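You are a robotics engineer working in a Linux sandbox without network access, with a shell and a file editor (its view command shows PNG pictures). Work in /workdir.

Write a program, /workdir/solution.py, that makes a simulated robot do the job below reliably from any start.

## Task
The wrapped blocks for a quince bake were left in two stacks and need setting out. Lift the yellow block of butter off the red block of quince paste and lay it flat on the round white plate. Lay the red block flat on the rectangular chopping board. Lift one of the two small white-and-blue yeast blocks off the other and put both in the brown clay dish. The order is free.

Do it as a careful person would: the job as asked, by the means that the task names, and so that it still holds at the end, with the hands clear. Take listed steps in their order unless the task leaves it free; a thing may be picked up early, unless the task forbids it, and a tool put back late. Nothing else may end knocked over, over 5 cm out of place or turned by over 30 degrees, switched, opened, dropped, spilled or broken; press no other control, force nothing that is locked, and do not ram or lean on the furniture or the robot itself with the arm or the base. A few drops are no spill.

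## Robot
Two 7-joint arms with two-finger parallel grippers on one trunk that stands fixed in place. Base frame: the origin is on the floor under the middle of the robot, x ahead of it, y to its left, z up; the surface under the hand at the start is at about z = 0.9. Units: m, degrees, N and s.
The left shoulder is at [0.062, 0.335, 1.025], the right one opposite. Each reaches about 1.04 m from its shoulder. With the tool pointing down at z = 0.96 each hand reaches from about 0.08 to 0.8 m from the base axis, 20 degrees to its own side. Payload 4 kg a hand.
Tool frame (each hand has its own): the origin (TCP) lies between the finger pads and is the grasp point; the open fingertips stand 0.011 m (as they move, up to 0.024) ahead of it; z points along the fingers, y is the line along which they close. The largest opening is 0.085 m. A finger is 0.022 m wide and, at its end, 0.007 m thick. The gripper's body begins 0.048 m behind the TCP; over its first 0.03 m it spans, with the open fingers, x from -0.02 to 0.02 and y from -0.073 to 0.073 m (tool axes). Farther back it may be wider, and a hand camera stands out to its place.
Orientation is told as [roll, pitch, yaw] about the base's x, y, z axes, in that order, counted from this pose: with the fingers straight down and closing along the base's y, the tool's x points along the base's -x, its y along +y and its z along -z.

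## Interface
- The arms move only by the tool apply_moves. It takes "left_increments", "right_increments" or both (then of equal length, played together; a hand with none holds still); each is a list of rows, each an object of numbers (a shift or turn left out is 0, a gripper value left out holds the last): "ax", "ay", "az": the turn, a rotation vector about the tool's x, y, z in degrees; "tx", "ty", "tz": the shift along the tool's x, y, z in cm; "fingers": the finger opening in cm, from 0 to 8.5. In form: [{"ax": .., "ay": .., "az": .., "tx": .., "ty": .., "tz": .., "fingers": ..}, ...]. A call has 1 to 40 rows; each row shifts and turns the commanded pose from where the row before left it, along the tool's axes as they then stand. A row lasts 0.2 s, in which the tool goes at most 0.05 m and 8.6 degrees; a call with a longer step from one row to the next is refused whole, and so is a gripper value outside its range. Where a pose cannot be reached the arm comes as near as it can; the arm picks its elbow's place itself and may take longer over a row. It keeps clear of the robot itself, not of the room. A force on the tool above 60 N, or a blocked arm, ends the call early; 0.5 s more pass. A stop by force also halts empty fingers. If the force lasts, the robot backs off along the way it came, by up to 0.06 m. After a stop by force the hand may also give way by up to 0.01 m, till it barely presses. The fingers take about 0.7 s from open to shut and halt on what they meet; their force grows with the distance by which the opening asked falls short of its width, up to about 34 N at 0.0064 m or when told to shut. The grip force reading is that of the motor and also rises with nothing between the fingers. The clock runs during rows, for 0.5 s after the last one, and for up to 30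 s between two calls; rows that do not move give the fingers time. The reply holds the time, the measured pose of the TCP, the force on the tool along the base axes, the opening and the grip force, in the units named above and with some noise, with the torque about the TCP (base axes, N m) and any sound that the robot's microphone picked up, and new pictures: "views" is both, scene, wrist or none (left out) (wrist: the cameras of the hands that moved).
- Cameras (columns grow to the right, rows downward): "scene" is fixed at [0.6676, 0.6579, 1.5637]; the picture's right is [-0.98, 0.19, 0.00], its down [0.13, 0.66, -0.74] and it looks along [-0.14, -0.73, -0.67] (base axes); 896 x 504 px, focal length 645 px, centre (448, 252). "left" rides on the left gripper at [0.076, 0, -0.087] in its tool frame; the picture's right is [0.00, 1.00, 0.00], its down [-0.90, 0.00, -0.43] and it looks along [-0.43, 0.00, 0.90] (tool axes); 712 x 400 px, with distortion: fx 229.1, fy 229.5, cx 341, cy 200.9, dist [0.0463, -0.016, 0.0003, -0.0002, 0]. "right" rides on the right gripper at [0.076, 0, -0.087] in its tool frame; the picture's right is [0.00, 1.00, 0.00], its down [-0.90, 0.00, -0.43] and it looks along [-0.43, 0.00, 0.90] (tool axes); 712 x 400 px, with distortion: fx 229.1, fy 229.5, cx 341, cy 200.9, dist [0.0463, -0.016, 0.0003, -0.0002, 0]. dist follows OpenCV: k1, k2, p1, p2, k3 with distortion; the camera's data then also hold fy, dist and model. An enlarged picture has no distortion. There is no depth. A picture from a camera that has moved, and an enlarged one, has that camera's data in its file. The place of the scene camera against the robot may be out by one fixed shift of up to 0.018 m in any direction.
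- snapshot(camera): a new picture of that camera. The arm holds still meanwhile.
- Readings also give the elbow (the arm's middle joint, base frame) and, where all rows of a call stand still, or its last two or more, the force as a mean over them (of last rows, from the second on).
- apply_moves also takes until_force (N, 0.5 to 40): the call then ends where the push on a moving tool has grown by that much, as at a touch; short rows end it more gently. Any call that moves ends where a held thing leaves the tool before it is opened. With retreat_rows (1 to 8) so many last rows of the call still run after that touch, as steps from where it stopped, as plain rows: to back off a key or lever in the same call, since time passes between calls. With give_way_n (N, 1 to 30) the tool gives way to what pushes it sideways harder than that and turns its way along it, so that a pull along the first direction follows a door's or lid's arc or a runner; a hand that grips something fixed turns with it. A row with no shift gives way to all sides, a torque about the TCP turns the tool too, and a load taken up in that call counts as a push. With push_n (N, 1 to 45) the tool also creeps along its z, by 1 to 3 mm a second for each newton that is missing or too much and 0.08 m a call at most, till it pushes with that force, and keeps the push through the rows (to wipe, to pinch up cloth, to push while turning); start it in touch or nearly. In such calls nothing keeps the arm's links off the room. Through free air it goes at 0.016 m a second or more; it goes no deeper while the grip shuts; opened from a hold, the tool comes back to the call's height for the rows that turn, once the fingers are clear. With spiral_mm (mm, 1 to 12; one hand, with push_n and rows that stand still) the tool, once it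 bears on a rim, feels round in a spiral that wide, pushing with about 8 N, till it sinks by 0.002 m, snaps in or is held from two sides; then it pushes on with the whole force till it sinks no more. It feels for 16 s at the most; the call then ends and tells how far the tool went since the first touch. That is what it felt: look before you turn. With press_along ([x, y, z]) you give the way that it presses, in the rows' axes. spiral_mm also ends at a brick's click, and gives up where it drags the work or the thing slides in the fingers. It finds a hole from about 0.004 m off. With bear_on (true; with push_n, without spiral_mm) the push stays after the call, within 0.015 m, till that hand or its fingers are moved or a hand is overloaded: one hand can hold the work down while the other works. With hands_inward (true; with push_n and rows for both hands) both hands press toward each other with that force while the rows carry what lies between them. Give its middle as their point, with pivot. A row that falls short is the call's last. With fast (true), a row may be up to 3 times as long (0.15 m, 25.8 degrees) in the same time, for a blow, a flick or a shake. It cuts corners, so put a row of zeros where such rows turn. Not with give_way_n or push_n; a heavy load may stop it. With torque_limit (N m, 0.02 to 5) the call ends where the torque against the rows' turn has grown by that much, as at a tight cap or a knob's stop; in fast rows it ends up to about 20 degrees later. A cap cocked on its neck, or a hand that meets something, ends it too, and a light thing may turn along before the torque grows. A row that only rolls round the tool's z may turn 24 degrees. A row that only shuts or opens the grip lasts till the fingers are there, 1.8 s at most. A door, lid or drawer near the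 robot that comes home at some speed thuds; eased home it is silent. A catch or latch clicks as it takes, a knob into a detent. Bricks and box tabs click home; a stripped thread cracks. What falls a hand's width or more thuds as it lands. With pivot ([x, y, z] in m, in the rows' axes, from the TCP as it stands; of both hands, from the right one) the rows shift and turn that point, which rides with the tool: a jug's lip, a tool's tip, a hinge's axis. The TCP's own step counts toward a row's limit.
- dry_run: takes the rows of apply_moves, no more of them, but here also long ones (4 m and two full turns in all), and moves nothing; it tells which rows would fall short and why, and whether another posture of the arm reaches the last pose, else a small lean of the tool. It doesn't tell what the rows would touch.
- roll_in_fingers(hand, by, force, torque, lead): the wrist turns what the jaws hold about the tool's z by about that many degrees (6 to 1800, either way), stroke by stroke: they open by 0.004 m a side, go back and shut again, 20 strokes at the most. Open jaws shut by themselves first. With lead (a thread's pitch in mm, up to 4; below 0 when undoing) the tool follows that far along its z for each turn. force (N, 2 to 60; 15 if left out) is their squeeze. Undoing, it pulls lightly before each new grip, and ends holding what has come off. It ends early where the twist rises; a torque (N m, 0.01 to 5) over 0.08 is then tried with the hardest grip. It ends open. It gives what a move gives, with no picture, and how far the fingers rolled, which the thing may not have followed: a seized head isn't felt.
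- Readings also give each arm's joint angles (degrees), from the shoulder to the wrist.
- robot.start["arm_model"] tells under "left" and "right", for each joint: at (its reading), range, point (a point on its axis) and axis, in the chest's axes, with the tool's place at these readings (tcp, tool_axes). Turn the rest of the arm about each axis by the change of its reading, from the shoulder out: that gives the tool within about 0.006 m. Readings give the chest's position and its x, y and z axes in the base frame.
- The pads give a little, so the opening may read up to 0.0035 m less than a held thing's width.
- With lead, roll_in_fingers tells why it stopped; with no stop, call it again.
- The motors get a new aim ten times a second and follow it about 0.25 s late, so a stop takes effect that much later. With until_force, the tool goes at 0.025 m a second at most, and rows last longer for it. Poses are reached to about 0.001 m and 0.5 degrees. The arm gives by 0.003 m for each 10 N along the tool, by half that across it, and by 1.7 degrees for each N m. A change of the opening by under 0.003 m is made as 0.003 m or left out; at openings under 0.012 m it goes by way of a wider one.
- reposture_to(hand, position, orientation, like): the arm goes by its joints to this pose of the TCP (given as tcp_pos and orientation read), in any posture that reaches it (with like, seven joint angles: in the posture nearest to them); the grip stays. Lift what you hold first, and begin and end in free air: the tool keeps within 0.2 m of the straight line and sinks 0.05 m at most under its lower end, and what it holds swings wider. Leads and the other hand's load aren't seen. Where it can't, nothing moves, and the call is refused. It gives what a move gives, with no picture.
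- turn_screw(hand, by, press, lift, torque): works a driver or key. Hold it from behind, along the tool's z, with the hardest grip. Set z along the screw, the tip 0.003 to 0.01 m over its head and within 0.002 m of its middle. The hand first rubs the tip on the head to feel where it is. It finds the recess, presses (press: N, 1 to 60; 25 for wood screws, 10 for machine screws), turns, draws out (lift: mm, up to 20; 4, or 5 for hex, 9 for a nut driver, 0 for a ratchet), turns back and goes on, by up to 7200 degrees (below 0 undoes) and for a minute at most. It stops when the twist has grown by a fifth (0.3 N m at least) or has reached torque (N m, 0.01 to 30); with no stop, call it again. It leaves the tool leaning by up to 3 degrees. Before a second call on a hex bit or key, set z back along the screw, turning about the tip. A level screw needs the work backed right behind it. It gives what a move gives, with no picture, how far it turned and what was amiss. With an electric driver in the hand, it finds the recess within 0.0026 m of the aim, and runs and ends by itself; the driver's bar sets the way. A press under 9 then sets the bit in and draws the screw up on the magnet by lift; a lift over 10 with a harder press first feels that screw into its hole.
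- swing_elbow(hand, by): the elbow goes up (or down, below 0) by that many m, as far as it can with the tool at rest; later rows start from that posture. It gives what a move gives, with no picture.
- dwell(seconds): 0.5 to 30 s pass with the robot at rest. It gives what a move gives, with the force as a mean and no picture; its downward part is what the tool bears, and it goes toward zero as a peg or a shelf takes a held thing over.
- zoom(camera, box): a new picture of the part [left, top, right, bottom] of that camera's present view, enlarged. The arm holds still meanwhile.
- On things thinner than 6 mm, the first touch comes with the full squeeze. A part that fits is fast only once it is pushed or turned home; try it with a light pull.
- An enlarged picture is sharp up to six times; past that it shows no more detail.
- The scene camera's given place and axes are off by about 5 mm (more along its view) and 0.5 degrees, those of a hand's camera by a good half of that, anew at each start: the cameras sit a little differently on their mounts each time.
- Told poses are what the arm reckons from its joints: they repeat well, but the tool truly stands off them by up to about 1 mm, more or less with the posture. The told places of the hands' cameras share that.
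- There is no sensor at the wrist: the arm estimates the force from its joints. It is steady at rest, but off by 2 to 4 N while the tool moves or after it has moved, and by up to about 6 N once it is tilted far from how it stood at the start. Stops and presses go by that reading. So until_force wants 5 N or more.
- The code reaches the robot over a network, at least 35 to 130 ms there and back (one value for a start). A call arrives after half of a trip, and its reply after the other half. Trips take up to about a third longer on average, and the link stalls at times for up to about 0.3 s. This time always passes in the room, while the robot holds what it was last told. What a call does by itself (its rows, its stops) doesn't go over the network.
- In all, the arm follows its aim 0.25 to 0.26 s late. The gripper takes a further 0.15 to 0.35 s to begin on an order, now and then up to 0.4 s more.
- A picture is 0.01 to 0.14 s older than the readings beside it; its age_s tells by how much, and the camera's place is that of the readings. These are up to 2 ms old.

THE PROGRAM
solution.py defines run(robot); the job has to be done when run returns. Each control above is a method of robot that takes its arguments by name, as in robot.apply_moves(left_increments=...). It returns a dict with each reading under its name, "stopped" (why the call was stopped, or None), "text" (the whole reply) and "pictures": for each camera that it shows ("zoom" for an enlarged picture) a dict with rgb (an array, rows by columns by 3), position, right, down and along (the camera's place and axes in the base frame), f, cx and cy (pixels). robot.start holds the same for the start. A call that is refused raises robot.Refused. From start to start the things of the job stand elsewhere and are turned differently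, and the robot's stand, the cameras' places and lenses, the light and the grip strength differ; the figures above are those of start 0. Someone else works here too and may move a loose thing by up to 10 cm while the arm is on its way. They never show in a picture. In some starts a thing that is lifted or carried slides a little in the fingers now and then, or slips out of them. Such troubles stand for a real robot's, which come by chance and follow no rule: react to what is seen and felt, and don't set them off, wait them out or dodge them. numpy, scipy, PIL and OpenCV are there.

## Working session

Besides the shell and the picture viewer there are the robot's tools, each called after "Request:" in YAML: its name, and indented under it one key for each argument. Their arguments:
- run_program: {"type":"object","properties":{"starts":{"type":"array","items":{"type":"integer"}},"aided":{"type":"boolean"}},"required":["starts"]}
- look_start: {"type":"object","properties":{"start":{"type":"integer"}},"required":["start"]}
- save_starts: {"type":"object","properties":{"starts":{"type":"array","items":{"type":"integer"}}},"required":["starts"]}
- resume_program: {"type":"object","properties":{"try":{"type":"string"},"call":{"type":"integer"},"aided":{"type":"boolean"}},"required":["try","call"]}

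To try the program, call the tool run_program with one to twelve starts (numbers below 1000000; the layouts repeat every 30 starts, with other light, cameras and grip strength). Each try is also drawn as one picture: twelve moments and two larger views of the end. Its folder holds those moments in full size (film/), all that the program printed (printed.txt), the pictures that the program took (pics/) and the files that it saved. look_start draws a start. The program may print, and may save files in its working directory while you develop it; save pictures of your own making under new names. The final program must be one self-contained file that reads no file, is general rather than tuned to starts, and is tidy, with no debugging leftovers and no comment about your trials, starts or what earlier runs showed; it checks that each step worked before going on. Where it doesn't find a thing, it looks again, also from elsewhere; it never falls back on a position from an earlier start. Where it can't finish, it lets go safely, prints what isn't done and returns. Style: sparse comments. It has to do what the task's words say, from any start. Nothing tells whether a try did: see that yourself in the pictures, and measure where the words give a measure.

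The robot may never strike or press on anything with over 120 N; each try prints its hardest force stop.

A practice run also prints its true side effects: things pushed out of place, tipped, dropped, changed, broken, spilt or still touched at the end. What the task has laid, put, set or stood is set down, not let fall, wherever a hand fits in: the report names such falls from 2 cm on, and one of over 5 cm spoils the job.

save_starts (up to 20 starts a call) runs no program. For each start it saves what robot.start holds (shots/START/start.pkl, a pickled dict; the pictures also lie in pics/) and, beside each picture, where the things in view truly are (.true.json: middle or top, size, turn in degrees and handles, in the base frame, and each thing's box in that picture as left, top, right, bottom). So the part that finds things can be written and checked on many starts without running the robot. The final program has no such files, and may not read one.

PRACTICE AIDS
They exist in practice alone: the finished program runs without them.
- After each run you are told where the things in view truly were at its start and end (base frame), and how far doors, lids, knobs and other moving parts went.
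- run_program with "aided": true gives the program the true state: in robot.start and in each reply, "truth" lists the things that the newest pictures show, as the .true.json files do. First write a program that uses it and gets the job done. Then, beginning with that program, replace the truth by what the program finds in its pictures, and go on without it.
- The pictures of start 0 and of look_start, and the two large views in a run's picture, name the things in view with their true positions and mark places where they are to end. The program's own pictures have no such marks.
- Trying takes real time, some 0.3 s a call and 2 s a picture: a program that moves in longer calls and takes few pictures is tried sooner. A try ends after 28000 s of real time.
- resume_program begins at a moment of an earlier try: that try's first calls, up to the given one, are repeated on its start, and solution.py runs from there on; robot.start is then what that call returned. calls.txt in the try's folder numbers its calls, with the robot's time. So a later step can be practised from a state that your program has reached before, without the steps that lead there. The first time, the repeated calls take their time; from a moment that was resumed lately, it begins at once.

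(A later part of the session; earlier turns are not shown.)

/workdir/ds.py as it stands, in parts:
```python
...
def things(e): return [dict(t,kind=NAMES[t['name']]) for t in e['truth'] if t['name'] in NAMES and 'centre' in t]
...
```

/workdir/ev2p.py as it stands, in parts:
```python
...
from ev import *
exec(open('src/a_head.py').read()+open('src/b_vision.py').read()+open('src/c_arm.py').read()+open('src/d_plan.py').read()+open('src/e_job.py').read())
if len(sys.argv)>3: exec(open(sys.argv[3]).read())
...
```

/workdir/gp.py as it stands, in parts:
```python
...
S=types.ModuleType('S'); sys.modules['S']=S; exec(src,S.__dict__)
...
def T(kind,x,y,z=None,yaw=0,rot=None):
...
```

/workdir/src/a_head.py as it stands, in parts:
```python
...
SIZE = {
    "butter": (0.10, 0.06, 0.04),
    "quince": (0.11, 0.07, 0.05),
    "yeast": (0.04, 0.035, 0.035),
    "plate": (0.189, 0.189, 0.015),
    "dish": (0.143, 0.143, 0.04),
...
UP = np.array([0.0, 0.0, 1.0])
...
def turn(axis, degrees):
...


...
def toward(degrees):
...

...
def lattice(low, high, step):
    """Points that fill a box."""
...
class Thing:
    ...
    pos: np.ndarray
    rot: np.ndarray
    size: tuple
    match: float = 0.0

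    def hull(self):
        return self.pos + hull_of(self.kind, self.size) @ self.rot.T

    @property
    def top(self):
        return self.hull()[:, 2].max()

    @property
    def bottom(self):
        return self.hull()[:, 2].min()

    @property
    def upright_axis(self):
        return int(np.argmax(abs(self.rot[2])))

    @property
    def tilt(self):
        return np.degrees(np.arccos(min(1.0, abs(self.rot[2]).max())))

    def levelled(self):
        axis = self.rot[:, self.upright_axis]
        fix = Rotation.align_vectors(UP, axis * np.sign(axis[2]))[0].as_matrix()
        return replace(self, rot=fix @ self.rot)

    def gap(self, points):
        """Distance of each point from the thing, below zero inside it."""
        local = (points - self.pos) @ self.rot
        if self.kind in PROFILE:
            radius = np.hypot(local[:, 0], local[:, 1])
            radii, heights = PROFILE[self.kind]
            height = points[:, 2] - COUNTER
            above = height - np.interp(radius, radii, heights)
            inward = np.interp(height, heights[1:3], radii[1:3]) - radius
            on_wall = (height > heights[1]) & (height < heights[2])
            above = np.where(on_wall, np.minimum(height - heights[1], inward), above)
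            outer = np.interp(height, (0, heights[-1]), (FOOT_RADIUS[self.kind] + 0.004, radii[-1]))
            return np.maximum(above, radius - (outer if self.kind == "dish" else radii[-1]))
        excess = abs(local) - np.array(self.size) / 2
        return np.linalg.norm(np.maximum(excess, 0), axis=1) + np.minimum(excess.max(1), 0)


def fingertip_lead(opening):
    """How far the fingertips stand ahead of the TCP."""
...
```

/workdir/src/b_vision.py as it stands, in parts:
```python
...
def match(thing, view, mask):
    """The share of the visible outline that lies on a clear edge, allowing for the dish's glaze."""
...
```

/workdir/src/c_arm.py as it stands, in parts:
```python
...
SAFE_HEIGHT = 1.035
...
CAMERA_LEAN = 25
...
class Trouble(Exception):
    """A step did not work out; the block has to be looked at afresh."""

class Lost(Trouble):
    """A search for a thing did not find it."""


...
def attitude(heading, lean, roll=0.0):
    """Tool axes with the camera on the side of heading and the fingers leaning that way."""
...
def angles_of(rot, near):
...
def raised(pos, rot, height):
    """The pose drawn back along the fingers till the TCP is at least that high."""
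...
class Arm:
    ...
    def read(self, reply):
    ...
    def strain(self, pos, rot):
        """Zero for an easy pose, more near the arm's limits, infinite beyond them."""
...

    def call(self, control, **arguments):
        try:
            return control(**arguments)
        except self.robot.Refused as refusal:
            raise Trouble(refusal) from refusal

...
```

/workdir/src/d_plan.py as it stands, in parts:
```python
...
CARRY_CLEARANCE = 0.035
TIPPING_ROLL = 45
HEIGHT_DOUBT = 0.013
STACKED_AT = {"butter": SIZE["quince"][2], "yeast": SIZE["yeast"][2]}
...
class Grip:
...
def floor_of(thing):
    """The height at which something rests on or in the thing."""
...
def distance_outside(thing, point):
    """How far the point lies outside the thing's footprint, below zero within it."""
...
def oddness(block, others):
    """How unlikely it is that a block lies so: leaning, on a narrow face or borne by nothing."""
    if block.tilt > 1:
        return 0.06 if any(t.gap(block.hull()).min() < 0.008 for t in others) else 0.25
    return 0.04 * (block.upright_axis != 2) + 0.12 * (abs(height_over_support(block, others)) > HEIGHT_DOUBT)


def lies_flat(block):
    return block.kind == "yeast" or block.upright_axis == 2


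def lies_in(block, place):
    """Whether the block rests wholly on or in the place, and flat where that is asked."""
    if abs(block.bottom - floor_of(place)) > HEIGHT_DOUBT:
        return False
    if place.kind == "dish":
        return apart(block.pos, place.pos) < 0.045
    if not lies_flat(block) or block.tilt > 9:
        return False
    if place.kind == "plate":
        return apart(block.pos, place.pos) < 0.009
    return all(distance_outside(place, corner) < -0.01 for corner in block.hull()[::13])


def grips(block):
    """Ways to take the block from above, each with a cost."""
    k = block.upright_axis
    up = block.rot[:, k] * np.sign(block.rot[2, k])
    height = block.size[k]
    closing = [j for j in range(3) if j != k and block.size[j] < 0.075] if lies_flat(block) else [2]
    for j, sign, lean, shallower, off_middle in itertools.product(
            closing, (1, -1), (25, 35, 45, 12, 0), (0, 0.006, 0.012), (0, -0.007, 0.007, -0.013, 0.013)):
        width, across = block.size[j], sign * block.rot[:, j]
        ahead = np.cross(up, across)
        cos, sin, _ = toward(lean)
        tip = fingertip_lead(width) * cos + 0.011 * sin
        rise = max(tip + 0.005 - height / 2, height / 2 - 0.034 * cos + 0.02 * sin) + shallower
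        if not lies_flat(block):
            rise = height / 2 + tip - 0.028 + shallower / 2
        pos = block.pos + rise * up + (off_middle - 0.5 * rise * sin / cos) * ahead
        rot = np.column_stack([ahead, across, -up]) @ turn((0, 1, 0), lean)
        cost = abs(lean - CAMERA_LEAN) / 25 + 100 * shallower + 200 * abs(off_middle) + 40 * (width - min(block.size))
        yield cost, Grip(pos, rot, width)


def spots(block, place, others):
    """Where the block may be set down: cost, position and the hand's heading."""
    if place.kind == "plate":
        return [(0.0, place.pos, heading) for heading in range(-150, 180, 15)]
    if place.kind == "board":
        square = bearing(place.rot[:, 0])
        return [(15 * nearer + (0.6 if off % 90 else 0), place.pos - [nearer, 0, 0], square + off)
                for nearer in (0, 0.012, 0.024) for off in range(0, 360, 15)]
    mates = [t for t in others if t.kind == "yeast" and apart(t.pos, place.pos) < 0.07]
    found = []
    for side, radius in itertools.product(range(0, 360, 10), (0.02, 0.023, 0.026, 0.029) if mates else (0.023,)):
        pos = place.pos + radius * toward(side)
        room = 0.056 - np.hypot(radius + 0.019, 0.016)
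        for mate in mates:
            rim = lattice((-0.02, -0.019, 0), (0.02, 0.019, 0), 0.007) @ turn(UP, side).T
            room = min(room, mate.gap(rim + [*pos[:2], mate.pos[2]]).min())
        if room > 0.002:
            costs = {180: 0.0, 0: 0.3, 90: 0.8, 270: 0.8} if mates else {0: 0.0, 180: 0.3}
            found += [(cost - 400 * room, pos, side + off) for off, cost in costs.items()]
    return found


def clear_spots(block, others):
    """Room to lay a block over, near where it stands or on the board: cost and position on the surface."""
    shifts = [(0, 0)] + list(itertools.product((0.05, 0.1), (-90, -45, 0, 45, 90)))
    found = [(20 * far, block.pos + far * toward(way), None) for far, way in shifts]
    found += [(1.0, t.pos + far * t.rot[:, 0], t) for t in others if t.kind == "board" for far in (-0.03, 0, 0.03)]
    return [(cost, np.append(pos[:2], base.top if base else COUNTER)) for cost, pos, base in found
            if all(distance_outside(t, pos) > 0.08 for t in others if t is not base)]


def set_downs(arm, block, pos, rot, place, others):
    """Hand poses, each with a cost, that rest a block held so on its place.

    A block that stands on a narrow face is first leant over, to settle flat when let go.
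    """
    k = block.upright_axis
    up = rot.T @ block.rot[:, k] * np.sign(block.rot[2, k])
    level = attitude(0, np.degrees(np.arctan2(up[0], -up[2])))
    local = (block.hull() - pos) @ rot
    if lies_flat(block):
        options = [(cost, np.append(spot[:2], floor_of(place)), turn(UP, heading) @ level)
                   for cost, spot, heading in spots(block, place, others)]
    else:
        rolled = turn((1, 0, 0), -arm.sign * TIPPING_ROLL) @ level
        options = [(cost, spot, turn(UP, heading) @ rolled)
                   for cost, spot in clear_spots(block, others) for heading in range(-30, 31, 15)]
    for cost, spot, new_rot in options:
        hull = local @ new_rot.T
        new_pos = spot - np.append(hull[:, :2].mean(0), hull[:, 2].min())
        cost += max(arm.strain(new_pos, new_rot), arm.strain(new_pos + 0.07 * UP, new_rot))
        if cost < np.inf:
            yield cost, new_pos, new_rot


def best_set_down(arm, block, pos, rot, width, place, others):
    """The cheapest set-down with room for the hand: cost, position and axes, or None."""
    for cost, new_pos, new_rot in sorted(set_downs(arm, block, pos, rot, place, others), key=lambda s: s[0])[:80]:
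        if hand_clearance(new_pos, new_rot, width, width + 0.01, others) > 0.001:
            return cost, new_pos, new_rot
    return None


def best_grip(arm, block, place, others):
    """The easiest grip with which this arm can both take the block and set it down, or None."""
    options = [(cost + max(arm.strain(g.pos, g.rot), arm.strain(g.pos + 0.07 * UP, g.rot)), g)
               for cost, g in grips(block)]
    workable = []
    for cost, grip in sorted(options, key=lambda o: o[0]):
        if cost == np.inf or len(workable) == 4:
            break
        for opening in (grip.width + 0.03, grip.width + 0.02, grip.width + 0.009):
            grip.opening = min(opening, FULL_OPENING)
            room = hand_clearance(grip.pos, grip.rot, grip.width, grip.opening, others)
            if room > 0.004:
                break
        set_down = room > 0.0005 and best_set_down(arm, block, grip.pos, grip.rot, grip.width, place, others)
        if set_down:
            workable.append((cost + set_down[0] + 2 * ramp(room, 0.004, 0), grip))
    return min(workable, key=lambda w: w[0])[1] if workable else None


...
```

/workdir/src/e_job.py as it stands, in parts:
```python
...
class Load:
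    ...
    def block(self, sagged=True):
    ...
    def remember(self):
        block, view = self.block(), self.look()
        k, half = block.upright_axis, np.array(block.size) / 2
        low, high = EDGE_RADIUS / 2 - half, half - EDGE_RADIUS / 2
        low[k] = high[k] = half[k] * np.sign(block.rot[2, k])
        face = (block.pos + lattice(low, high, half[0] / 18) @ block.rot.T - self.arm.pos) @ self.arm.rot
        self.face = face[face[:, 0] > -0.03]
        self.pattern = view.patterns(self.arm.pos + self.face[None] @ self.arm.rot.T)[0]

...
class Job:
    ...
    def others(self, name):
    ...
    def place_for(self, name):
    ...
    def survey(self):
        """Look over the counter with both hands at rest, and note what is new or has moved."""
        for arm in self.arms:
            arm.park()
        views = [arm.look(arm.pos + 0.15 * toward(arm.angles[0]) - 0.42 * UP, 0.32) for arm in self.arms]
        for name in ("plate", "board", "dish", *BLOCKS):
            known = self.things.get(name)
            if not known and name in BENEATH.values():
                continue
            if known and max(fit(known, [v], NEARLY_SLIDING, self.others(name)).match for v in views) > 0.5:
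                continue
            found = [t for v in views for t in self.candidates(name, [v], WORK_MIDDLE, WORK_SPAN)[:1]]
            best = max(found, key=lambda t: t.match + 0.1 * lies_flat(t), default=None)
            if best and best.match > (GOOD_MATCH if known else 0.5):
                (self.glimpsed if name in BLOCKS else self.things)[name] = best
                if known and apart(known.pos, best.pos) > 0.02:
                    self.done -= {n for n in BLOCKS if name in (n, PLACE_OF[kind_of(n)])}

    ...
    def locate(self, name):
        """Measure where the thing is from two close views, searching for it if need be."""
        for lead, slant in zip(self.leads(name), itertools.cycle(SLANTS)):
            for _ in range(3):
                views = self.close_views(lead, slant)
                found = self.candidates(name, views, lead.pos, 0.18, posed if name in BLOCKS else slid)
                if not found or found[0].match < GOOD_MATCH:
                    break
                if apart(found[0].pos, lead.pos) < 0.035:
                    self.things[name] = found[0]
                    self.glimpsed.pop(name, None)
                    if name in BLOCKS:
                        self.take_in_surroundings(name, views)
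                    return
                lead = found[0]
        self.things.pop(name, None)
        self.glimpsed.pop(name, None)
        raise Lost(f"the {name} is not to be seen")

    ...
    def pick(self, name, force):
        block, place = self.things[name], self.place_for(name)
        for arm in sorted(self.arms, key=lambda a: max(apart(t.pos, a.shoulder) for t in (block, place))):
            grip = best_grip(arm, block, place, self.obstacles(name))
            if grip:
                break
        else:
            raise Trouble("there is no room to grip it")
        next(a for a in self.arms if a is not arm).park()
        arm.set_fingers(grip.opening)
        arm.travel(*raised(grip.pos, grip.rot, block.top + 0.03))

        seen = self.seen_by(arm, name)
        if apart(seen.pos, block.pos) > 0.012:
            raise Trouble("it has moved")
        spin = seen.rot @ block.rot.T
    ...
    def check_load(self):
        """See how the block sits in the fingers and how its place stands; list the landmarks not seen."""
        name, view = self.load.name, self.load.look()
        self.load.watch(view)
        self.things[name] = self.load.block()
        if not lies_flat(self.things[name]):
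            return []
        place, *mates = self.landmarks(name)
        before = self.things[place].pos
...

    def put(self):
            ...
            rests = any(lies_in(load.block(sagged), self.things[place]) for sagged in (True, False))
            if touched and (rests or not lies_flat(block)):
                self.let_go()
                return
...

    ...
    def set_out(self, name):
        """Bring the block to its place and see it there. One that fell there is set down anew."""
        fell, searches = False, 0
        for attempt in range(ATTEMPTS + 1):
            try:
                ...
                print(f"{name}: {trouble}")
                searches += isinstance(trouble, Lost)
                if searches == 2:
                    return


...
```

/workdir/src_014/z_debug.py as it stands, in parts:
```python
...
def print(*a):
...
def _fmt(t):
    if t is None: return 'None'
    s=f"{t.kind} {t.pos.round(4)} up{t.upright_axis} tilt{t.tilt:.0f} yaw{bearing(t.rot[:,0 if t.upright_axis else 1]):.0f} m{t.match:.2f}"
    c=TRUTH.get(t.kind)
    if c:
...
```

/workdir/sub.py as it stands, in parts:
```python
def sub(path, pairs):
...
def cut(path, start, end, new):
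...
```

Request:
run_program:
  starts: [96,98,100]
  aided: true

```text
start 96: the program ran to its end; ended at 282 s after 218 calls; force stops 0; side effects: butter pack tipped; picture: runs/018_start96/film.png
truly, at the start (base frame, m): butter pack middle [0.55, 0.083, 0.97], turned -90.0 degrees; dessert plate top [0.538, 0.447, 0.904], turned -168.0 degrees; quince paste pack middle [0.55, 0.083, 0.925], turned 0.0 degrees; wooden board middle [0.78, 0.083, 0.909], turned -90.0 degrees; yeast pack middle [0.55, -0.077, 0.952], turned -90.0 degrees; clay dish top [0.582, -0.293, 0.906], turned 30.0 degrees; yeast pack middle [0.55, -0.077, 0.917], turned -90.0 degrees; clay dish middle [0.582, -0.293, 0.921], turned 30.0 degrees; dessert plate middle [0.538, 0.447, 0.91], turned -168.0 degrees
truly, at the end (base frame, m): butter pack middle [0.541, 0.447, 0.927], turned 60.0 degrees; dessert plate top [0.538, 0.447, 0.904], turned -167.0 degrees; quince paste pack middle [0.55, 0.083, 0.925], turned 0.0 degrees; wooden board middle [0.78, 0.083, 0.909], turned -90.0 degrees; yeast pack middle [0.604, -0.294, 0.923], turned -90.0 degrees; clay dish top [0.582, -0.293, 0.906], turned 30.0 degrees; yeast pack middle [0.557, -0.295, 0.923], turned -90.0 degrees; clay dish middle [0.582, -0.293, 0.921], turned 30.0 degrees; dessert plate middle [0.538, 0.447, 0.91], turned -167.0 degrees
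truly, parts that move: wide top drawer slides from 0 (shut) to 400 (open) mm: 0 at the start, 0 to 0 on the way, 0 at the end; soap pump slides from 0 (shut) to 18 (open) mm: -0 at the start, -0 to -0 on the way, -0 at the end; front right burner knob turns from 0 (shut) to 170 (open) degrees: 0 at the start, 0 to 0 on the way, 0 at the end; wide middle drawer slides from 0 (shut) to 400 (open) mm: 0 at the start, 0 to 0 on the way, 0 at the end; back right burner knob turns from 0 (shut) to 170 (open) degrees: 0 at the start, 0 to 0 on the way, 0 at the end
butter: test: stood on its end
butter: there is no room to set it down
quince: there is no room to grip it
quince: there is no room to grip it
quince: there is no room to grip it
quince: there is no room to grip it
quince: there is no room to grip it
quince: there is no room to grip it
quince: there is no room to grip it
quince: there is no room to grip it
quince: there is no room to grip it
quince: there is no room to grip it
quince: there is no room to grip it
quince: there is no room to grip it
quince: there is no room to grip it
quince: there is no room to grip it
Not set out: quince

start 98: the program ran to its end; ended at 500 s after 332 calls; force stops 0; side effects: butter pack tipped; quince paste pack tipped; picture: runs/018_start98/film.png
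truly, at the start (base frame, m): butter pack middle [0.5, 0.127, 0.97], turned -90.0 degrees; dessert plate top [0.491, 0.469, 0.904], turned 6.0 degrees; quince paste pack middle [0.5, 0.127, 0.925], turned 0.0 degrees; wooden board middle [0.732, 0.088, 0.909], turned -167.0 degrees; yeast pack middle [0.5, -0.033, 0.952], turned -90.0 degrees; clay dish top [0.65, -0.284, 0.906], turned -81.0 degrees; yeast pack middle [0.5, -0.033, 0.917], turned -90.0 degrees; clay dish middle [0.65, -0.284, 0.921], turned -81.0 degrees; dessert plate middle [0.491, 0.469, 0.91], turned 6.0 degrees
truly, at the end (base frame, m): 
truly, parts that move: wide top drawer slides from 0 (shut) to 400 (open) mm: 0 at the start, 0 to 0 on the way, 0 at the end; soap pump slides from 0 (shut) to 18 (open) mm: -0 at the start, -0 to -0 on the way, -0 at the end; front right burner knob turns from 0 (shut) to 170 (open) degrees: 0 at the start, 0 to 0 on the way, 0 at the end; back right burner knob turns from 0 (shut) to 170 (open) degrees: 0 at the start, 0 to 0 on the way, 0 at the end; wide middle drawer slides from 0 (shut) to 400 (open) mm: 0 at the start, 0 to 0 on the way, 0 at the end
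butter: test: stood on its end
butter: the plate is not where it was
butter: the left arm fell short
butter: the left arm fell short
butter: the left arm fell short
butter: the left arm fell short
quince: there is no room to grip it
quince: there is no room to grip it
quince: there is no room to grip it
quince: there is no room to grip it
quince: there is no room to grip it
quince: there is no room to grip it
quince: there is no room to grip it
butter: the left arm fell short
butter: the left arm fell short
butter: the left arm fell short
butter: the left arm fell short
quince: the left arm fell short
the left arm fell short
quince: the left arm fell short
the left arm fell short
All four blocks are set out.

start 100: the program ran to its end; ended at 296 s after 267 calls; force stops 0; side effects: butter pack tipped; picture: runs/018_start100/film.png
truly, at the start (base frame, m): butter pack middle [0.55, 0.157, 0.97], turned -90.0 degrees; dessert plate top [0.495, 0.543, 0.904], turned -89.0 degrees; quince paste pack middle [0.55, 0.157, 0.925], turned 0.0 degrees; wooden board middle [0.78, 0.157, 0.909], turned -90.0 degrees; yeast pack middle [0.55, -0.003, 0.952], turned -90.0 degrees; clay dish top [0.505, -0.273, 0.906], turned 110.0 degrees; yeast pack middle [0.55, -0.003, 0.917], turned -90.0 degrees; dessert plate middle [0.495, 0.543, 0.91], turned -89.0 degrees; clay dish middle [0.505, -0.273, 0.921], turned 110.0 degrees; serving spoon middle [0.724, 0.632, 1.066], turned -119.0 degrees; nylon turner middle [0.707, 0.663, 1.035], turned -179.0 degrees
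truly, at the end (base frame, m): butter pack middle [0.78, 0.155, 0.938], turned 87.0 degrees; dessert plate top [0.495, 0.543, 0.904], turned -89.0 degrees; quince paste pack middle [0.55, 0.157, 0.925], turned 0.0 degrees; wooden board middle [0.78, 0.157, 0.909], turned -90.0 degrees; yeast pack middle [0.526, -0.279, 0.923], turned 170.0 degrees; clay dish top [0.505, -0.273, 0.906], turned 110.0 degrees; yeast pack middle [0.479, -0.272, 0.923], turned -100.0 degrees; clay dish middle [0.505, -0.273, 0.921], turned 110.0 degrees
truly, parts that move: wide top drawer slides from 0 (shut) to 400 (open) mm: 0 at the start, 0 to 0 on the way, 0 at the end; soap pump slides from 0 (shut) to 18 (open) mm: -0 at the start, -0 to -0 on the way, -0 at the end; front right burner knob turns from 0 (shut) to 170 (open) degrees: 0 at the start, 0 to 0 on the way, 0 at the end; water filter lever turns from 0 (shut) to 80 (open) degrees: 0 at the start, 0 to 0 on the way, 0 at the end
butter: test: stood on its end
butter: the plate is not where it was
butter: the plate is not where it was
butter: there is no room to grip it
butter: there is no room to grip it
butter: there is no room to grip it
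quince: there is no room to grip it
quince: there is no room to grip it
quince: there is no room to grip it
quince: there is no room to grip it
quince: there is no room to grip it
quince: there is no room to grip it
quince: there is no room to grip it
butter: there is no room to grip it
butter: there is no room to grip it
butter: there is no room to grip it
butter: there is no room to grip it
butter: there is no room to grip it
butter: there is no room to grip it
butter: there is no room to grip it
quince: there is no room to grip it
quince: there is no room to grip it
quince: there is no room to grip it
quince: there is no room to grip it
quince: there is no room to grip it
quince: there is no room to grip it
quince: there is no room to grip it
Not set out: butter, quince
```

```bash
cd /workdir && ls runs/018_start96; for s in 96 98 100; do echo == $s; grep -v "cpu\|cand\|   pic\|in-hand\|survey" runs/018_start$s/log.txt | awk '/TEST DROP/{p=1} p' | grep "locate  butter\|locate  quince\|check_load  [bq]\|>> pu\|!!\|short" | grep -v "no room to grip" | sed 's/ F \[[^]]*\]//; s/ elb \[[^]]*\]//; s/  */ /g; s/out of reach, approached as far as the arm can//' | uniq -w 22 | cut -c1-190 | head -24; done
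```

```text
calls.txt
film
film.png
log.pkl
log.txt
pics
printed.txt
solution.py
== 96
!! butter: test: stood on its end
 locate butter [0.7474 0.0856 0.967 ] up0 tilt0 yaw-137 m0.86 | err [-0.6 -4.4 -1. ] true yaw-176 tilt90 
>> put ['butter']
 check_load butter [0.7795 0.0489 1.0164] up0 tilt45 yaw150 m0.94 | err [-0.5 -0.1 0.4] true yaw60 tilt134 
 locate butter [0.7811 0.0617 0.937 ] up2 tilt0 yaw69 m0.90 | err [ 1.1 12.7 -30. ] true yaw61 tilt135 
>> put ['butter']
 check_load butter [0.5377 0.4414 0.9703] up2 tilt0 yaw60 m0.98 | err [0.7 0.4 0.3] true yaw60 tilt179 
!! butter: there is no room to set it down
 locate butter [0.7831 0.0614 0.937 ] up2 tilt0 yaw68 m0.90 | err [-0.9 -4.6 -1. ] true yaw69 tilt180 
>> put ['butter']
 check_load butter [0.5394 0.4482 0.97 ] up2 tilt0 yaw60 m0.97 | err [-0.6 0.2 -0. ] true yaw61 tilt180 
 locate butter [0.5423 0.4442 0.929 ] up2 tilt0 yaw59 m0.94 | err [ 1.3 -2.8 2. ] true yaw60 tilt177 
 locate quince [0.5485 0.079 0.925 ] up2 tilt0 yaw-1 m0.96 | err [-1.5 -4. 0. ] true yaw0 tilt0 
 locate quince [0.5487 0.0788 0.925 ] up2 tilt0 yaw-1 m0.95 | err [-1.3 -4.2 0. ] true yaw0 tilt0 
 locate quince [0.5485 0.0791 0.925 ] up2 tilt0 yaw-1 m0.94 | err [-1.5 -3.9 0. ] true yaw0 tilt0 
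 locate quince [0.5486 0.0789 0.925 ] up2 tilt0 yaw-1 m0.94 | err [-1.4 -4.1 0. ] true yaw0 tilt0 
 locate quince [0.5487 0.0789 0.925 ] up2 tilt0 yaw-1 m0.95 | err [-1.3 -4.1 0. ] true yaw0 tilt0 
 locate quince [0.5486 0.0789 0.925 ] up2 tilt0 yaw-1 m0.94 | err [-1.4 -4.1 0. ] true yaw0 tilt0 
>> put ['first yeast']
>> put ['second yeast']
 locate quince [0.5487 0.0788 0.925 ] up2 tilt0 yaw-1 m0.94 | err [-1.3 -4.2 0. ] true yaw0 tilt0 
 locate quince [0.5486 0.0789 0.925 ] up2 tilt0 yaw-1 m0.95 | err [-1.4 -4.1 0. ] true yaw0 tilt0 
 locate quince [0.5485 0.0789 0.925 ] up2 tilt0 yaw-1 m0.95 | err [-1.5 -4.1 0. ] true yaw0 tilt0 
 locate quince [0.5487 0.0789 0.925 ] up2 tilt0 yaw-1 m0.95 | err [-1.3 -4.1 0. ] true yaw0 tilt0 
== 98
!! butter: test: stood on its end
 locate butter [0.6857 0.0596 0.967 ] up0 tilt0 yaw-157 m0.93 | err [-2.3 1.6 -1. ] true yaw-142 tilt90 
>> put ['butter']
 check_load butter [0.6993 0.0822 1.0149] up2 tilt45 yaw-105 m0.98 | err [-1.7 0.2 -0.1] true yaw76 tilt135 
!! butter: the plate is not where it was
 locate butter [0.6853 0.0619 0.967 ] up0 tilt0 yaw-156 m0.90 | err [-2.7 1.9 -1. ] true yaw-145 tilt90 
>> put ['butter']
 check_load butter [0.6978 0.0838 1.0157] up0 tilt45 yaw165 m0.98 | err [-2.2 0.8 -0.3] true yaw75 tilt135 
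 locate butter [0.7027 0.1192 0.937 ] up2 tilt0 yaw79 m0.89 | err [-3.3 1.2 -1. ] true yaw79 tilt180 
 mv l 15 t 124.4 [0.7183, 0.2085, 1.0352] [-0.3, 44.7, 81.0] w 0.0851 0.1 j [-9, 70, -24, 6, -24, 111, 90] ['left hand : row 13 (row 13: joint 4 at its end (1 is at the shoulder); short by 0
!! butter: the left arm fell short
 locate butter [0.7027 0.1193 0.937 ] up2 tilt0 yaw79 m0.88 | err [-3.3 1.3 -1. ] true yaw79 tilt180 
 mv l 15 t 138.2 [0.7185, 0.2081, 1.0355] [-0.2, 44.8, 81.0] w 0.0851 0.2 j [-8, 72, -42, 3, -6, 112, 89] ['left hand : row 13 (row 13: joint 4 at its end (1 is at the shoulder); short by 0.
!! butter: the left arm fell short
 locate butter [0.7029 0.1193 0.937 ] up2 tilt0 yaw79 m0.89 | err [-3.1 1.3 -1. ] true yaw79 tilt180 
 mv l 15 t 154.6 [0.7191, 0.2077, 1.0348] [-0.1, 44.1, 81.4] w 0.0851 0.0 j [-8, 71, -40, 3, -7, 112, 89] ['left hand : row 13 (row 13: joint 4 at its end (1 is at the shoulder); short by 0.
!! butter: the left arm fell short
 locate butter [0.7029 0.1194 0.937 ] up2 tilt0 yaw79 m0.88 | err [-3.1 1.4 -1. ] true yaw79 tilt180 
 mv l 15 t 170.8 [0.7184, 0.2081, 1.0353] [-0.1, 44.6, 81.2] w 0.0851 0.1 j [-8, 72, -40, 3, -8, 112, 89] ['left hand : row 13 (row 13: joint 4 at its end (1 is at the shoulder); short by 0.
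!! butter: the left arm fell short
 locate butter [0.7028 0.1194 0.937 ] up2 tilt0 yaw79 m0.88 | err [-3.2 1.4 -1. ] true yaw79 tilt180 
 locate quince [0.4967 0.1291 0.925 ] up2 tilt0 yaw0 m0.97 | err [-3.3 2.1 0. ] true yaw0 tilt0 
 locate quince [0.497 0.1288 0.925 ] up2 tilt0 yaw0 m0.97 | err [-3. 1.8 0. ] true yaw0 tilt0 
 locate quince [0.4968 0.1289 0.925 ] up2 tilt0 yaw0 m0.98 | err [-3.2 1.9 0. ] true yaw0 tilt0 
== 100
!! butter: test: stood on its end
 locate butter [0.7819 0.1805 0.967 ] up0 tilt0 yaw-156 m0.98 | err [-0.1 -0.5 -1. ] true yaw101 tilt90 
>> put ['butter']
 check_load butter [0.7797 0.1277 1.0157] up2 tilt45 yaw-105 m0.99 | err [-0.3 -1.3 -0.3] true yaw75 tilt136 
!! butter: the plate is not where it was
 locate butter [0.7822 0.1795 0.967 ] up0 tilt0 yaw-156 m0.98 | err [-0.8 -0.5 -1. ] true yaw100 tilt90 
>> put ['butter']
 check_load butter [0.7793 0.1266 1.016 ] up2 tilt45 yaw-105 m1.00 | err [-0.7 -1.4 0. ] true yaw75 tilt135 
!! butter: the plate is not where it was
 locate butter [0.783 0.1788 0.967 ] up0 tilt0 yaw-156 m0.97 | err [-0. -0.2 -1. ] true yaw95 tilt90 
>> put ['butter']
 check_load butter [0.7802 0.1273 1.016 ] up0 tilt45 yaw165 m0.99 | err [-0.8 -1.7 0. ] true yaw75 tilt135 
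 locate butter [0.7794 0.1547 0.937 ] up2 tilt0 yaw87 m0.97 | err [-0.6 -0.3 -1. ] true yaw87 tilt180 
 locate butter [0.7796 0.1543 0.937 ] up2 tilt0 yaw87 m0.97 | err [-0.4 -0.7 -1. ] true yaw87 tilt180 
 locate butter [0.7794 0.1543 0.937 ] up2 tilt0 yaw87 m0.98 | err [-0.6 -0.7 -1. ] true yaw87 tilt180 
 locate butter [0.7795 0.1544 0.937 ] up2 tilt0 yaw87 m0.98 | err [-0.5 -0.6 -1. ] true yaw87 tilt180 
 locate quince [0.5495 0.1569 0.925 ] up2 tilt0 yaw0 m0.98 | err [-0.5 -0.1 0. ] true yaw0 tilt0 
 locate quince [0.5497 0.1568 0.925 ] up2 tilt0 yaw0 m0.98 | err [-0.3 -0.2 0. ] true yaw0 tilt0 
 locate quince [0.5495 0.157 0.925 ] up2 tilt0 yaw0 m0.98 | err [-0.5 -0. 0. ] true yaw0 tilt0 
 locate quince [0.5494 0.1571 0.925 ] up2 tilt0 yaw0 m0.98 | err [-0.6 0.1 0. ] true yaw0 tilt0 
 locate quince [0.5493 0.1569 0.925 ] up2 tilt0 yaw0 m0.99 | err [-0.7 -0.1 0. ] true yaw0 tilt0 
 locate quince [0.5494 0.1568 0.925 ] up2 tilt0 yaw0 m0.98 | err [-0.6 -0.2 0. ] true yaw0 tilt0 
 locate quince [0.5492 0.1569 0.925 ] up2 tilt0 yaw0 m0.98 | err [-0.8 -0.1 0. ] true yaw0 tilt0 
>> put ['first yeast']
```

View /workdir/runs/018_start98/film.png

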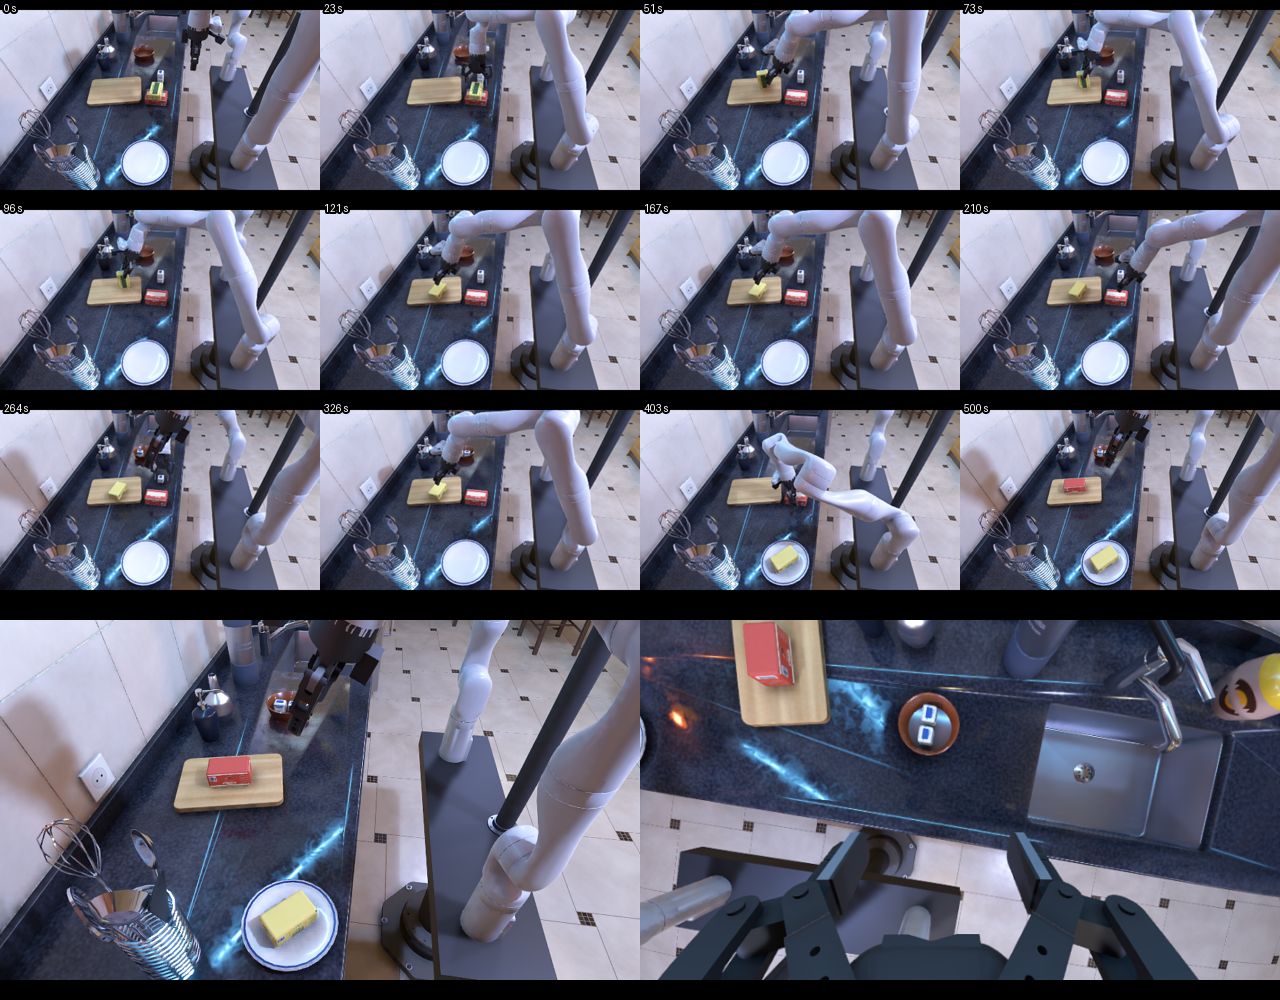

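```bash
cd /workdir && python3 - <<'EOF'
import glob,re,collections
n=collections.Counter(); s=collections.Counter()
for f in sorted(glob.glob('runs/*/log.txt')):
    L=open(f).read().split('\n'); cur=None; last=''
    for l in L:
        m=re.match(r">> put \['(.*)'\]",l)
        if m: cur=m.group(1).split()[-1]; n[cur]+=1; g=last
        if l.startswith('   mv'):
            if 'left the tool' in l:
                s[cur]+=1; t=re.search(r' t ([\d.]+) (\[.*?\])',l); row=re.search(r'stopped in row (\d+)',l).group(1)
                print(f[5:-8],cur,'grip',re.search(r' w (\S+ \S+)',g).group(1),'t',t.group(1),t.group(2),'row',row,'of',l.split()[2])
            last=l
print(n,s)
EOF
ls runs | sed 's/_.*//' | uniq -c | tr '\n' ' '; grep -l "left the tool" runs/0{0,10}*/calls.txt runs/0{0,10}*/printed.txt 2>/dev/null
```

```text
008_start11 yeast grip 0.04 27.1 t 274.4 [0.4512, -0.285, 1.0247] row 4 of 4
010_start0 yeast grip 0.04 26.4 t 112.2 [0.6242, -0.102, 1.0042] row 5 of 10
010_start0 yeast grip 0.04 25.8 t 160.9 [0.6165, -0.1072, 1.0026] row 6 of 10
011_start0 quince grip 0.068 17.7 t 69.1 [0.7615, 0.0829, 0.9864] row 13 of 14
012_start35 yeast grip 0.035 16.9 t 192.3 [0.4897, -0.1198, 1.0059] row 15 of 20
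014_start60 quince grip 0.0681 12.6 t 64.2 [0.8117, 0.0888, 0.9859] row 10 of 10
014_start62 yeast grip 0.0348 18.1 t 102.9 [0.5439, -0.0438, 0.9996] row 5 of 16
014_start62 yeast grip 0.0348 16.9 t 170.9 [0.5018, -0.0443, 0.9651] row 10 of 26
014_start62 yeast grip 0.0348 16.8 t 193.1 [0.5053, -0.0448, 0.9651] row 4 of 13
014_start63 quince grip 0.0684 10.2 t 68.0 [0.5325, 0.2296, 0.9777] row 6 of 10
014_start66 quince grip 0.0684 10.2 t 63.4 [0.7718, 0.0793, 0.987] row 11 of 11
014_start71 yeast grip 0.04 19.8 t 130.9 [0.4386, -0.2646, 1.0061] row 9 of 9
015_start79 yeast grip 0.0347 18.6 t 235.3 [0.5141, 0.0151, 0.9654] row 5 of 22
017_start94 butter grip 0.0585 15.8 t 91.1 [0.5249, -0.0032, 1.0379] row 10 of 23
Counter({'yeast': 164, 'butter': 85, 'quince': 81}) Counter({'yeast': 9, 'quince': 4, 'butter': 1})
      1 002       1 003       1 004      12 005       1 006       2 007       2 008       4 009      10 010      11 011       6 012       6 013      12 014       8 015       4 016       4 017       3 018 runs/008_start11/printed.txt
runs/010_start0/printed.txt
```

```bash
cd /workdir && python3 - <<'EOF'
from sub import *
cut('src/a_head.py','''    @property
    def upright_axis''','    def gap(','''    @property
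    def upright_axis(self):
        """The axis that is to point up. Yeast may lie on any face."""
        return int(np.argmax(abs(self.rot[2]))) if self.kind == "yeast" else 2

    @property
    def up(self):
        axis = self.rot[:, self.upright_axis]
        return axis if axis[2] >= 0 else -axis

    @property
    def tilt(self):
        return np.degrees(np.arccos(min(1.0, self.up[2])))

''')
sub('src/c_arm.py',[
('''class Lost(Trouble):
    """A search for a thing did not find it."""''','''class DeadEnd(Trouble):
    """A trouble that trying again seldom mends."""'''),
('''    def call(self, control''','''    def effort(self, pos, rot):
        """The strain of working at a pose: there, lifting from it and drawing back."""
        poses = (pos, rot), (pos + 0.07 * UP, rot), raised(pos, rot, SAFE_HEIGHT)
        return max(self.strain(*pose) for pose in poses)

    def call(self, control'''),
])
cut('src/d_plan.py','def lies_flat(','def lies_in(','')
cut('src/d_plan.py','def grips(','def spots(','''def grips(block):
    """Ways to take the block from above, each with a cost."""
    k, up = block.upright_axis, block.up
    height = block.size[k]
    closing = [j for j in range(3) if j != k and block.size[j] < 0.075]
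    leans = (25, 35, 45, 12, 0) + (52,) * (block.tilt > 45)
    for j, sign, lean, shallower, off_middle in itertools.product(
            closing, (1, -1), leans, (0, 0.006, 0.012), (0, -0.007, 0.007, -0.013, 0.013)):
        width, across = block.size[j], sign * block.rot[:, j]
        ahead = np.cross(up, across)
        cos, sin, _ = toward(lean)
        tip = fingertip_lead(width) * cos + 0.011 * sin
        rise = max(tip + 0.005 - height / 2, height / 2 - 0.034 * cos + 0.02 * sin) + shallower
        pos = block.pos + rise * up + (off_middle - 0.5 * rise * sin / cos) * ahead
        rot = np.column_stack([ahead, across, -up]) @ turn((0, 1, 0), lean)
        _, true_lean, roll = angles_of(rot, 0)
        if rise < height / 2 + 0.004 and -45 < true_lean < 60 and abs(roll) < 40:
            cost = (abs(lean - CAMERA_LEAN) + abs(true_lean - CAMERA_LEAN)) / 50
            yield cost + 100 * shallower + 200 * abs(off_middle) + 40 * (width - min(block.size)), Grip(pos, rot, width)


''')
cut('src/d_plan.py','def clear_spots(','def best_set_down(','''def set_downs(arm, block, pos, rot, place, others):
    """Hand poses, each with a cost, that rest a block held so flat on its place."""
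    up = rot.T @ block.up
    level = attitude(0, np.degrees(np.arctan2(up[0], -up[2])))
    local = (block.hull() - pos) @ rot
    for cost, spot, heading in spots(block, place, others):
        new_rot = turn(UP, heading) @ level
        hull = local @ new_rot.T
        new_pos = np.append(spot[:2] - hull[:, :2].mean(0), floor_of(place) - hull[:, 2].min())
        cost += arm.effort(new_pos, new_rot)
        if cost < np.inf:
            yield cost, new_pos, new_rot


''')
sub('src/d_plan.py',[
("TIPPING_ROLL = 45\n",""),
('''    """How unlikely it is that a block lies so: leaning, on a narrow face or borne by nothing."""''','''    """How unlikely it is that a block lies so: leaning, on end or borne by nothing."""'''),
("    if not lies_flat(block) or block.tilt > 9:\n","    if block.tilt > 9:\n"),
("""    options = [(cost + max(arm.strain(g.pos, g.rot), arm.strain(g.pos + 0.07 * UP, g.rot)), g)
               for cost, g in grips(block)]
""","""    options = [(cost + arm.effort(grip.pos, grip.rot), grip) for cost, grip in grips(block)]
"""),
])
sub('src/e_job.py',[
("        low[k] = high[k] = half[k] * np.sign(block.rot[2, k])\n","        low[k] = high[k] = half[k] * block.up @ block.rot[:, k]\n"),
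("t.match + 0.1 * lies_flat(t)","t.match - 0.1 * (t.tilt > 1)"),
('raise Lost(f"the {name} is not to be seen")','raise DeadEnd(f"the {name} is not to be seen")'),
('''        block, place = self.things[name], self.place_for(name)
        for arm in sorted(''','''        block, place = self.things[name], self.place_for(name)
        if any(t.bottom > block.top - 0.012 and distance_outside(block, t.pos) < 0 for t in self.others(name)):
            raise DeadEnd("something lies on it")
        for arm in sorted('''),
('raise Trouble("there is no room to grip it")','raise DeadEnd("there is no room to grip it")'),
('''        if not lies_flat(self.things[name]):
            return []
''',''),
("            if touched and (rests or not lies_flat(block)):\n","            if touched and rests:\n"),
("        fell, searches = False, 0\n","        fell, dead_ends = False, 0\n"),
("""                searches += isinstance(trouble, Lost)
                if searches == 2:
""","""                dead_ends += isinstance(trouble, DeadEnd)
                if dead_ends == 2:
"""),
])
s=open('src/z_debug.py').read(); s=s.replace("t.rot[:,0 if t.upright_axis else 1]","t.rot[:,1]"); open('src/z_debug.py','w').write(s)
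EOF
grep -n "lies_flat\|Lost\|levelled" src/[a-e]*.py; python3 cov.py 40; cat > tp.py <<'EOF'
from gp import *
rng=np.random.default_rng(1)
for p in(30,45,55,65,75,90):
    ok=n=0
    while n<20:
        x0=rng.uniform(.42,.58); y0=rng.uniform(-.01,.25)
        dish=T('dish',rng.uniform(.46,.75),min(y0-.27,rng.uniform(-.35,-.1))); plate=T('plate',rng.uniform(.45,.66),y0+rng.uniform(.24,.35)); board=T('board',x0+.23,y0,None,90)
        q=T('quince',x0,y0); oth=[dish,plate,board,T('yeast',x0,y0-.16,None,90),T('yeast',x0,y0-.16,.935,90),q]
        rot=S.turn(S.UP,90+rng.uniform(-25,25))@S.turn((0,1,0),p); dx=rng.uniform(-.02,.02)
        for d in np.arange(.15,0,-.001):
            b=S.Thing('butter',np.array([x0+dx,y0+d,1.]),rot,S.SIZE['butter']); b.pos[2]-=b.bottom-.9
            if q.gap(b.pos+S.lattice(-np.array(b.size)/2+.002,np.array(b.size)/2-.002,.005)@rot.T).min()<0: break
        n+=1; ok+=any(S.best_grip(a,b,plate,oth) for a in arms)
    print(p,ok,n)
EOF
python3 tp.py
```

```text
Traceback (most recent call last):
  File "/workdir/cov.py", line 28, in <module>
    n+=1; r_=can(b,{'yeast':dish,'butter':plate,'quince':board}[kind],oth); ok+=r_
             ~~~^^^^^^^^^^^^^^^^^^^^^^^^^^^^^^^^^^^^^^^^^^^^^^^^^^^^^^^^^^
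  File "/workdir/cov.py", line 14, in can
    return any(S.best_grip(a,b,place,oth) for a in arms)
  File "/workdir/cov.py", line 14, in <genexpr>
    return any(S.best_grip(a,b,place,oth) for a in arms)
               ~~~~~~~~~~~^^^^^^^^^^^^^^^
  File "<string>", line 711, in best_grip
  File "<string>", line 649, in grips
TypeError: can't multiply sequence by non-int of type 'numpy.bool'
Traceback (most recent call last):
  File "/workdir/tp.py", line 13, in <module>
    n+=1; ok+=any(S.best_grip(a,b,plate,oth) for a in arms)
              ~~~^^^^^^^^^^^^^^^^^^^^^^^^^^^^^^^^^^^^^^^^^^
  File "/workdir/tp.py", line 13, in <genexpr>
    n+=1; ok+=any(S.best_grip(a,b,plate,oth) for a in arms)
                  ~~~~~~~~~~~^^^^^^^^^^^^^^^
  File "<string>", line 711, in best_grip
  File "<string>", line 649, in grips
TypeError: can't multiply sequence by non-int of type 'numpy.bool'
```

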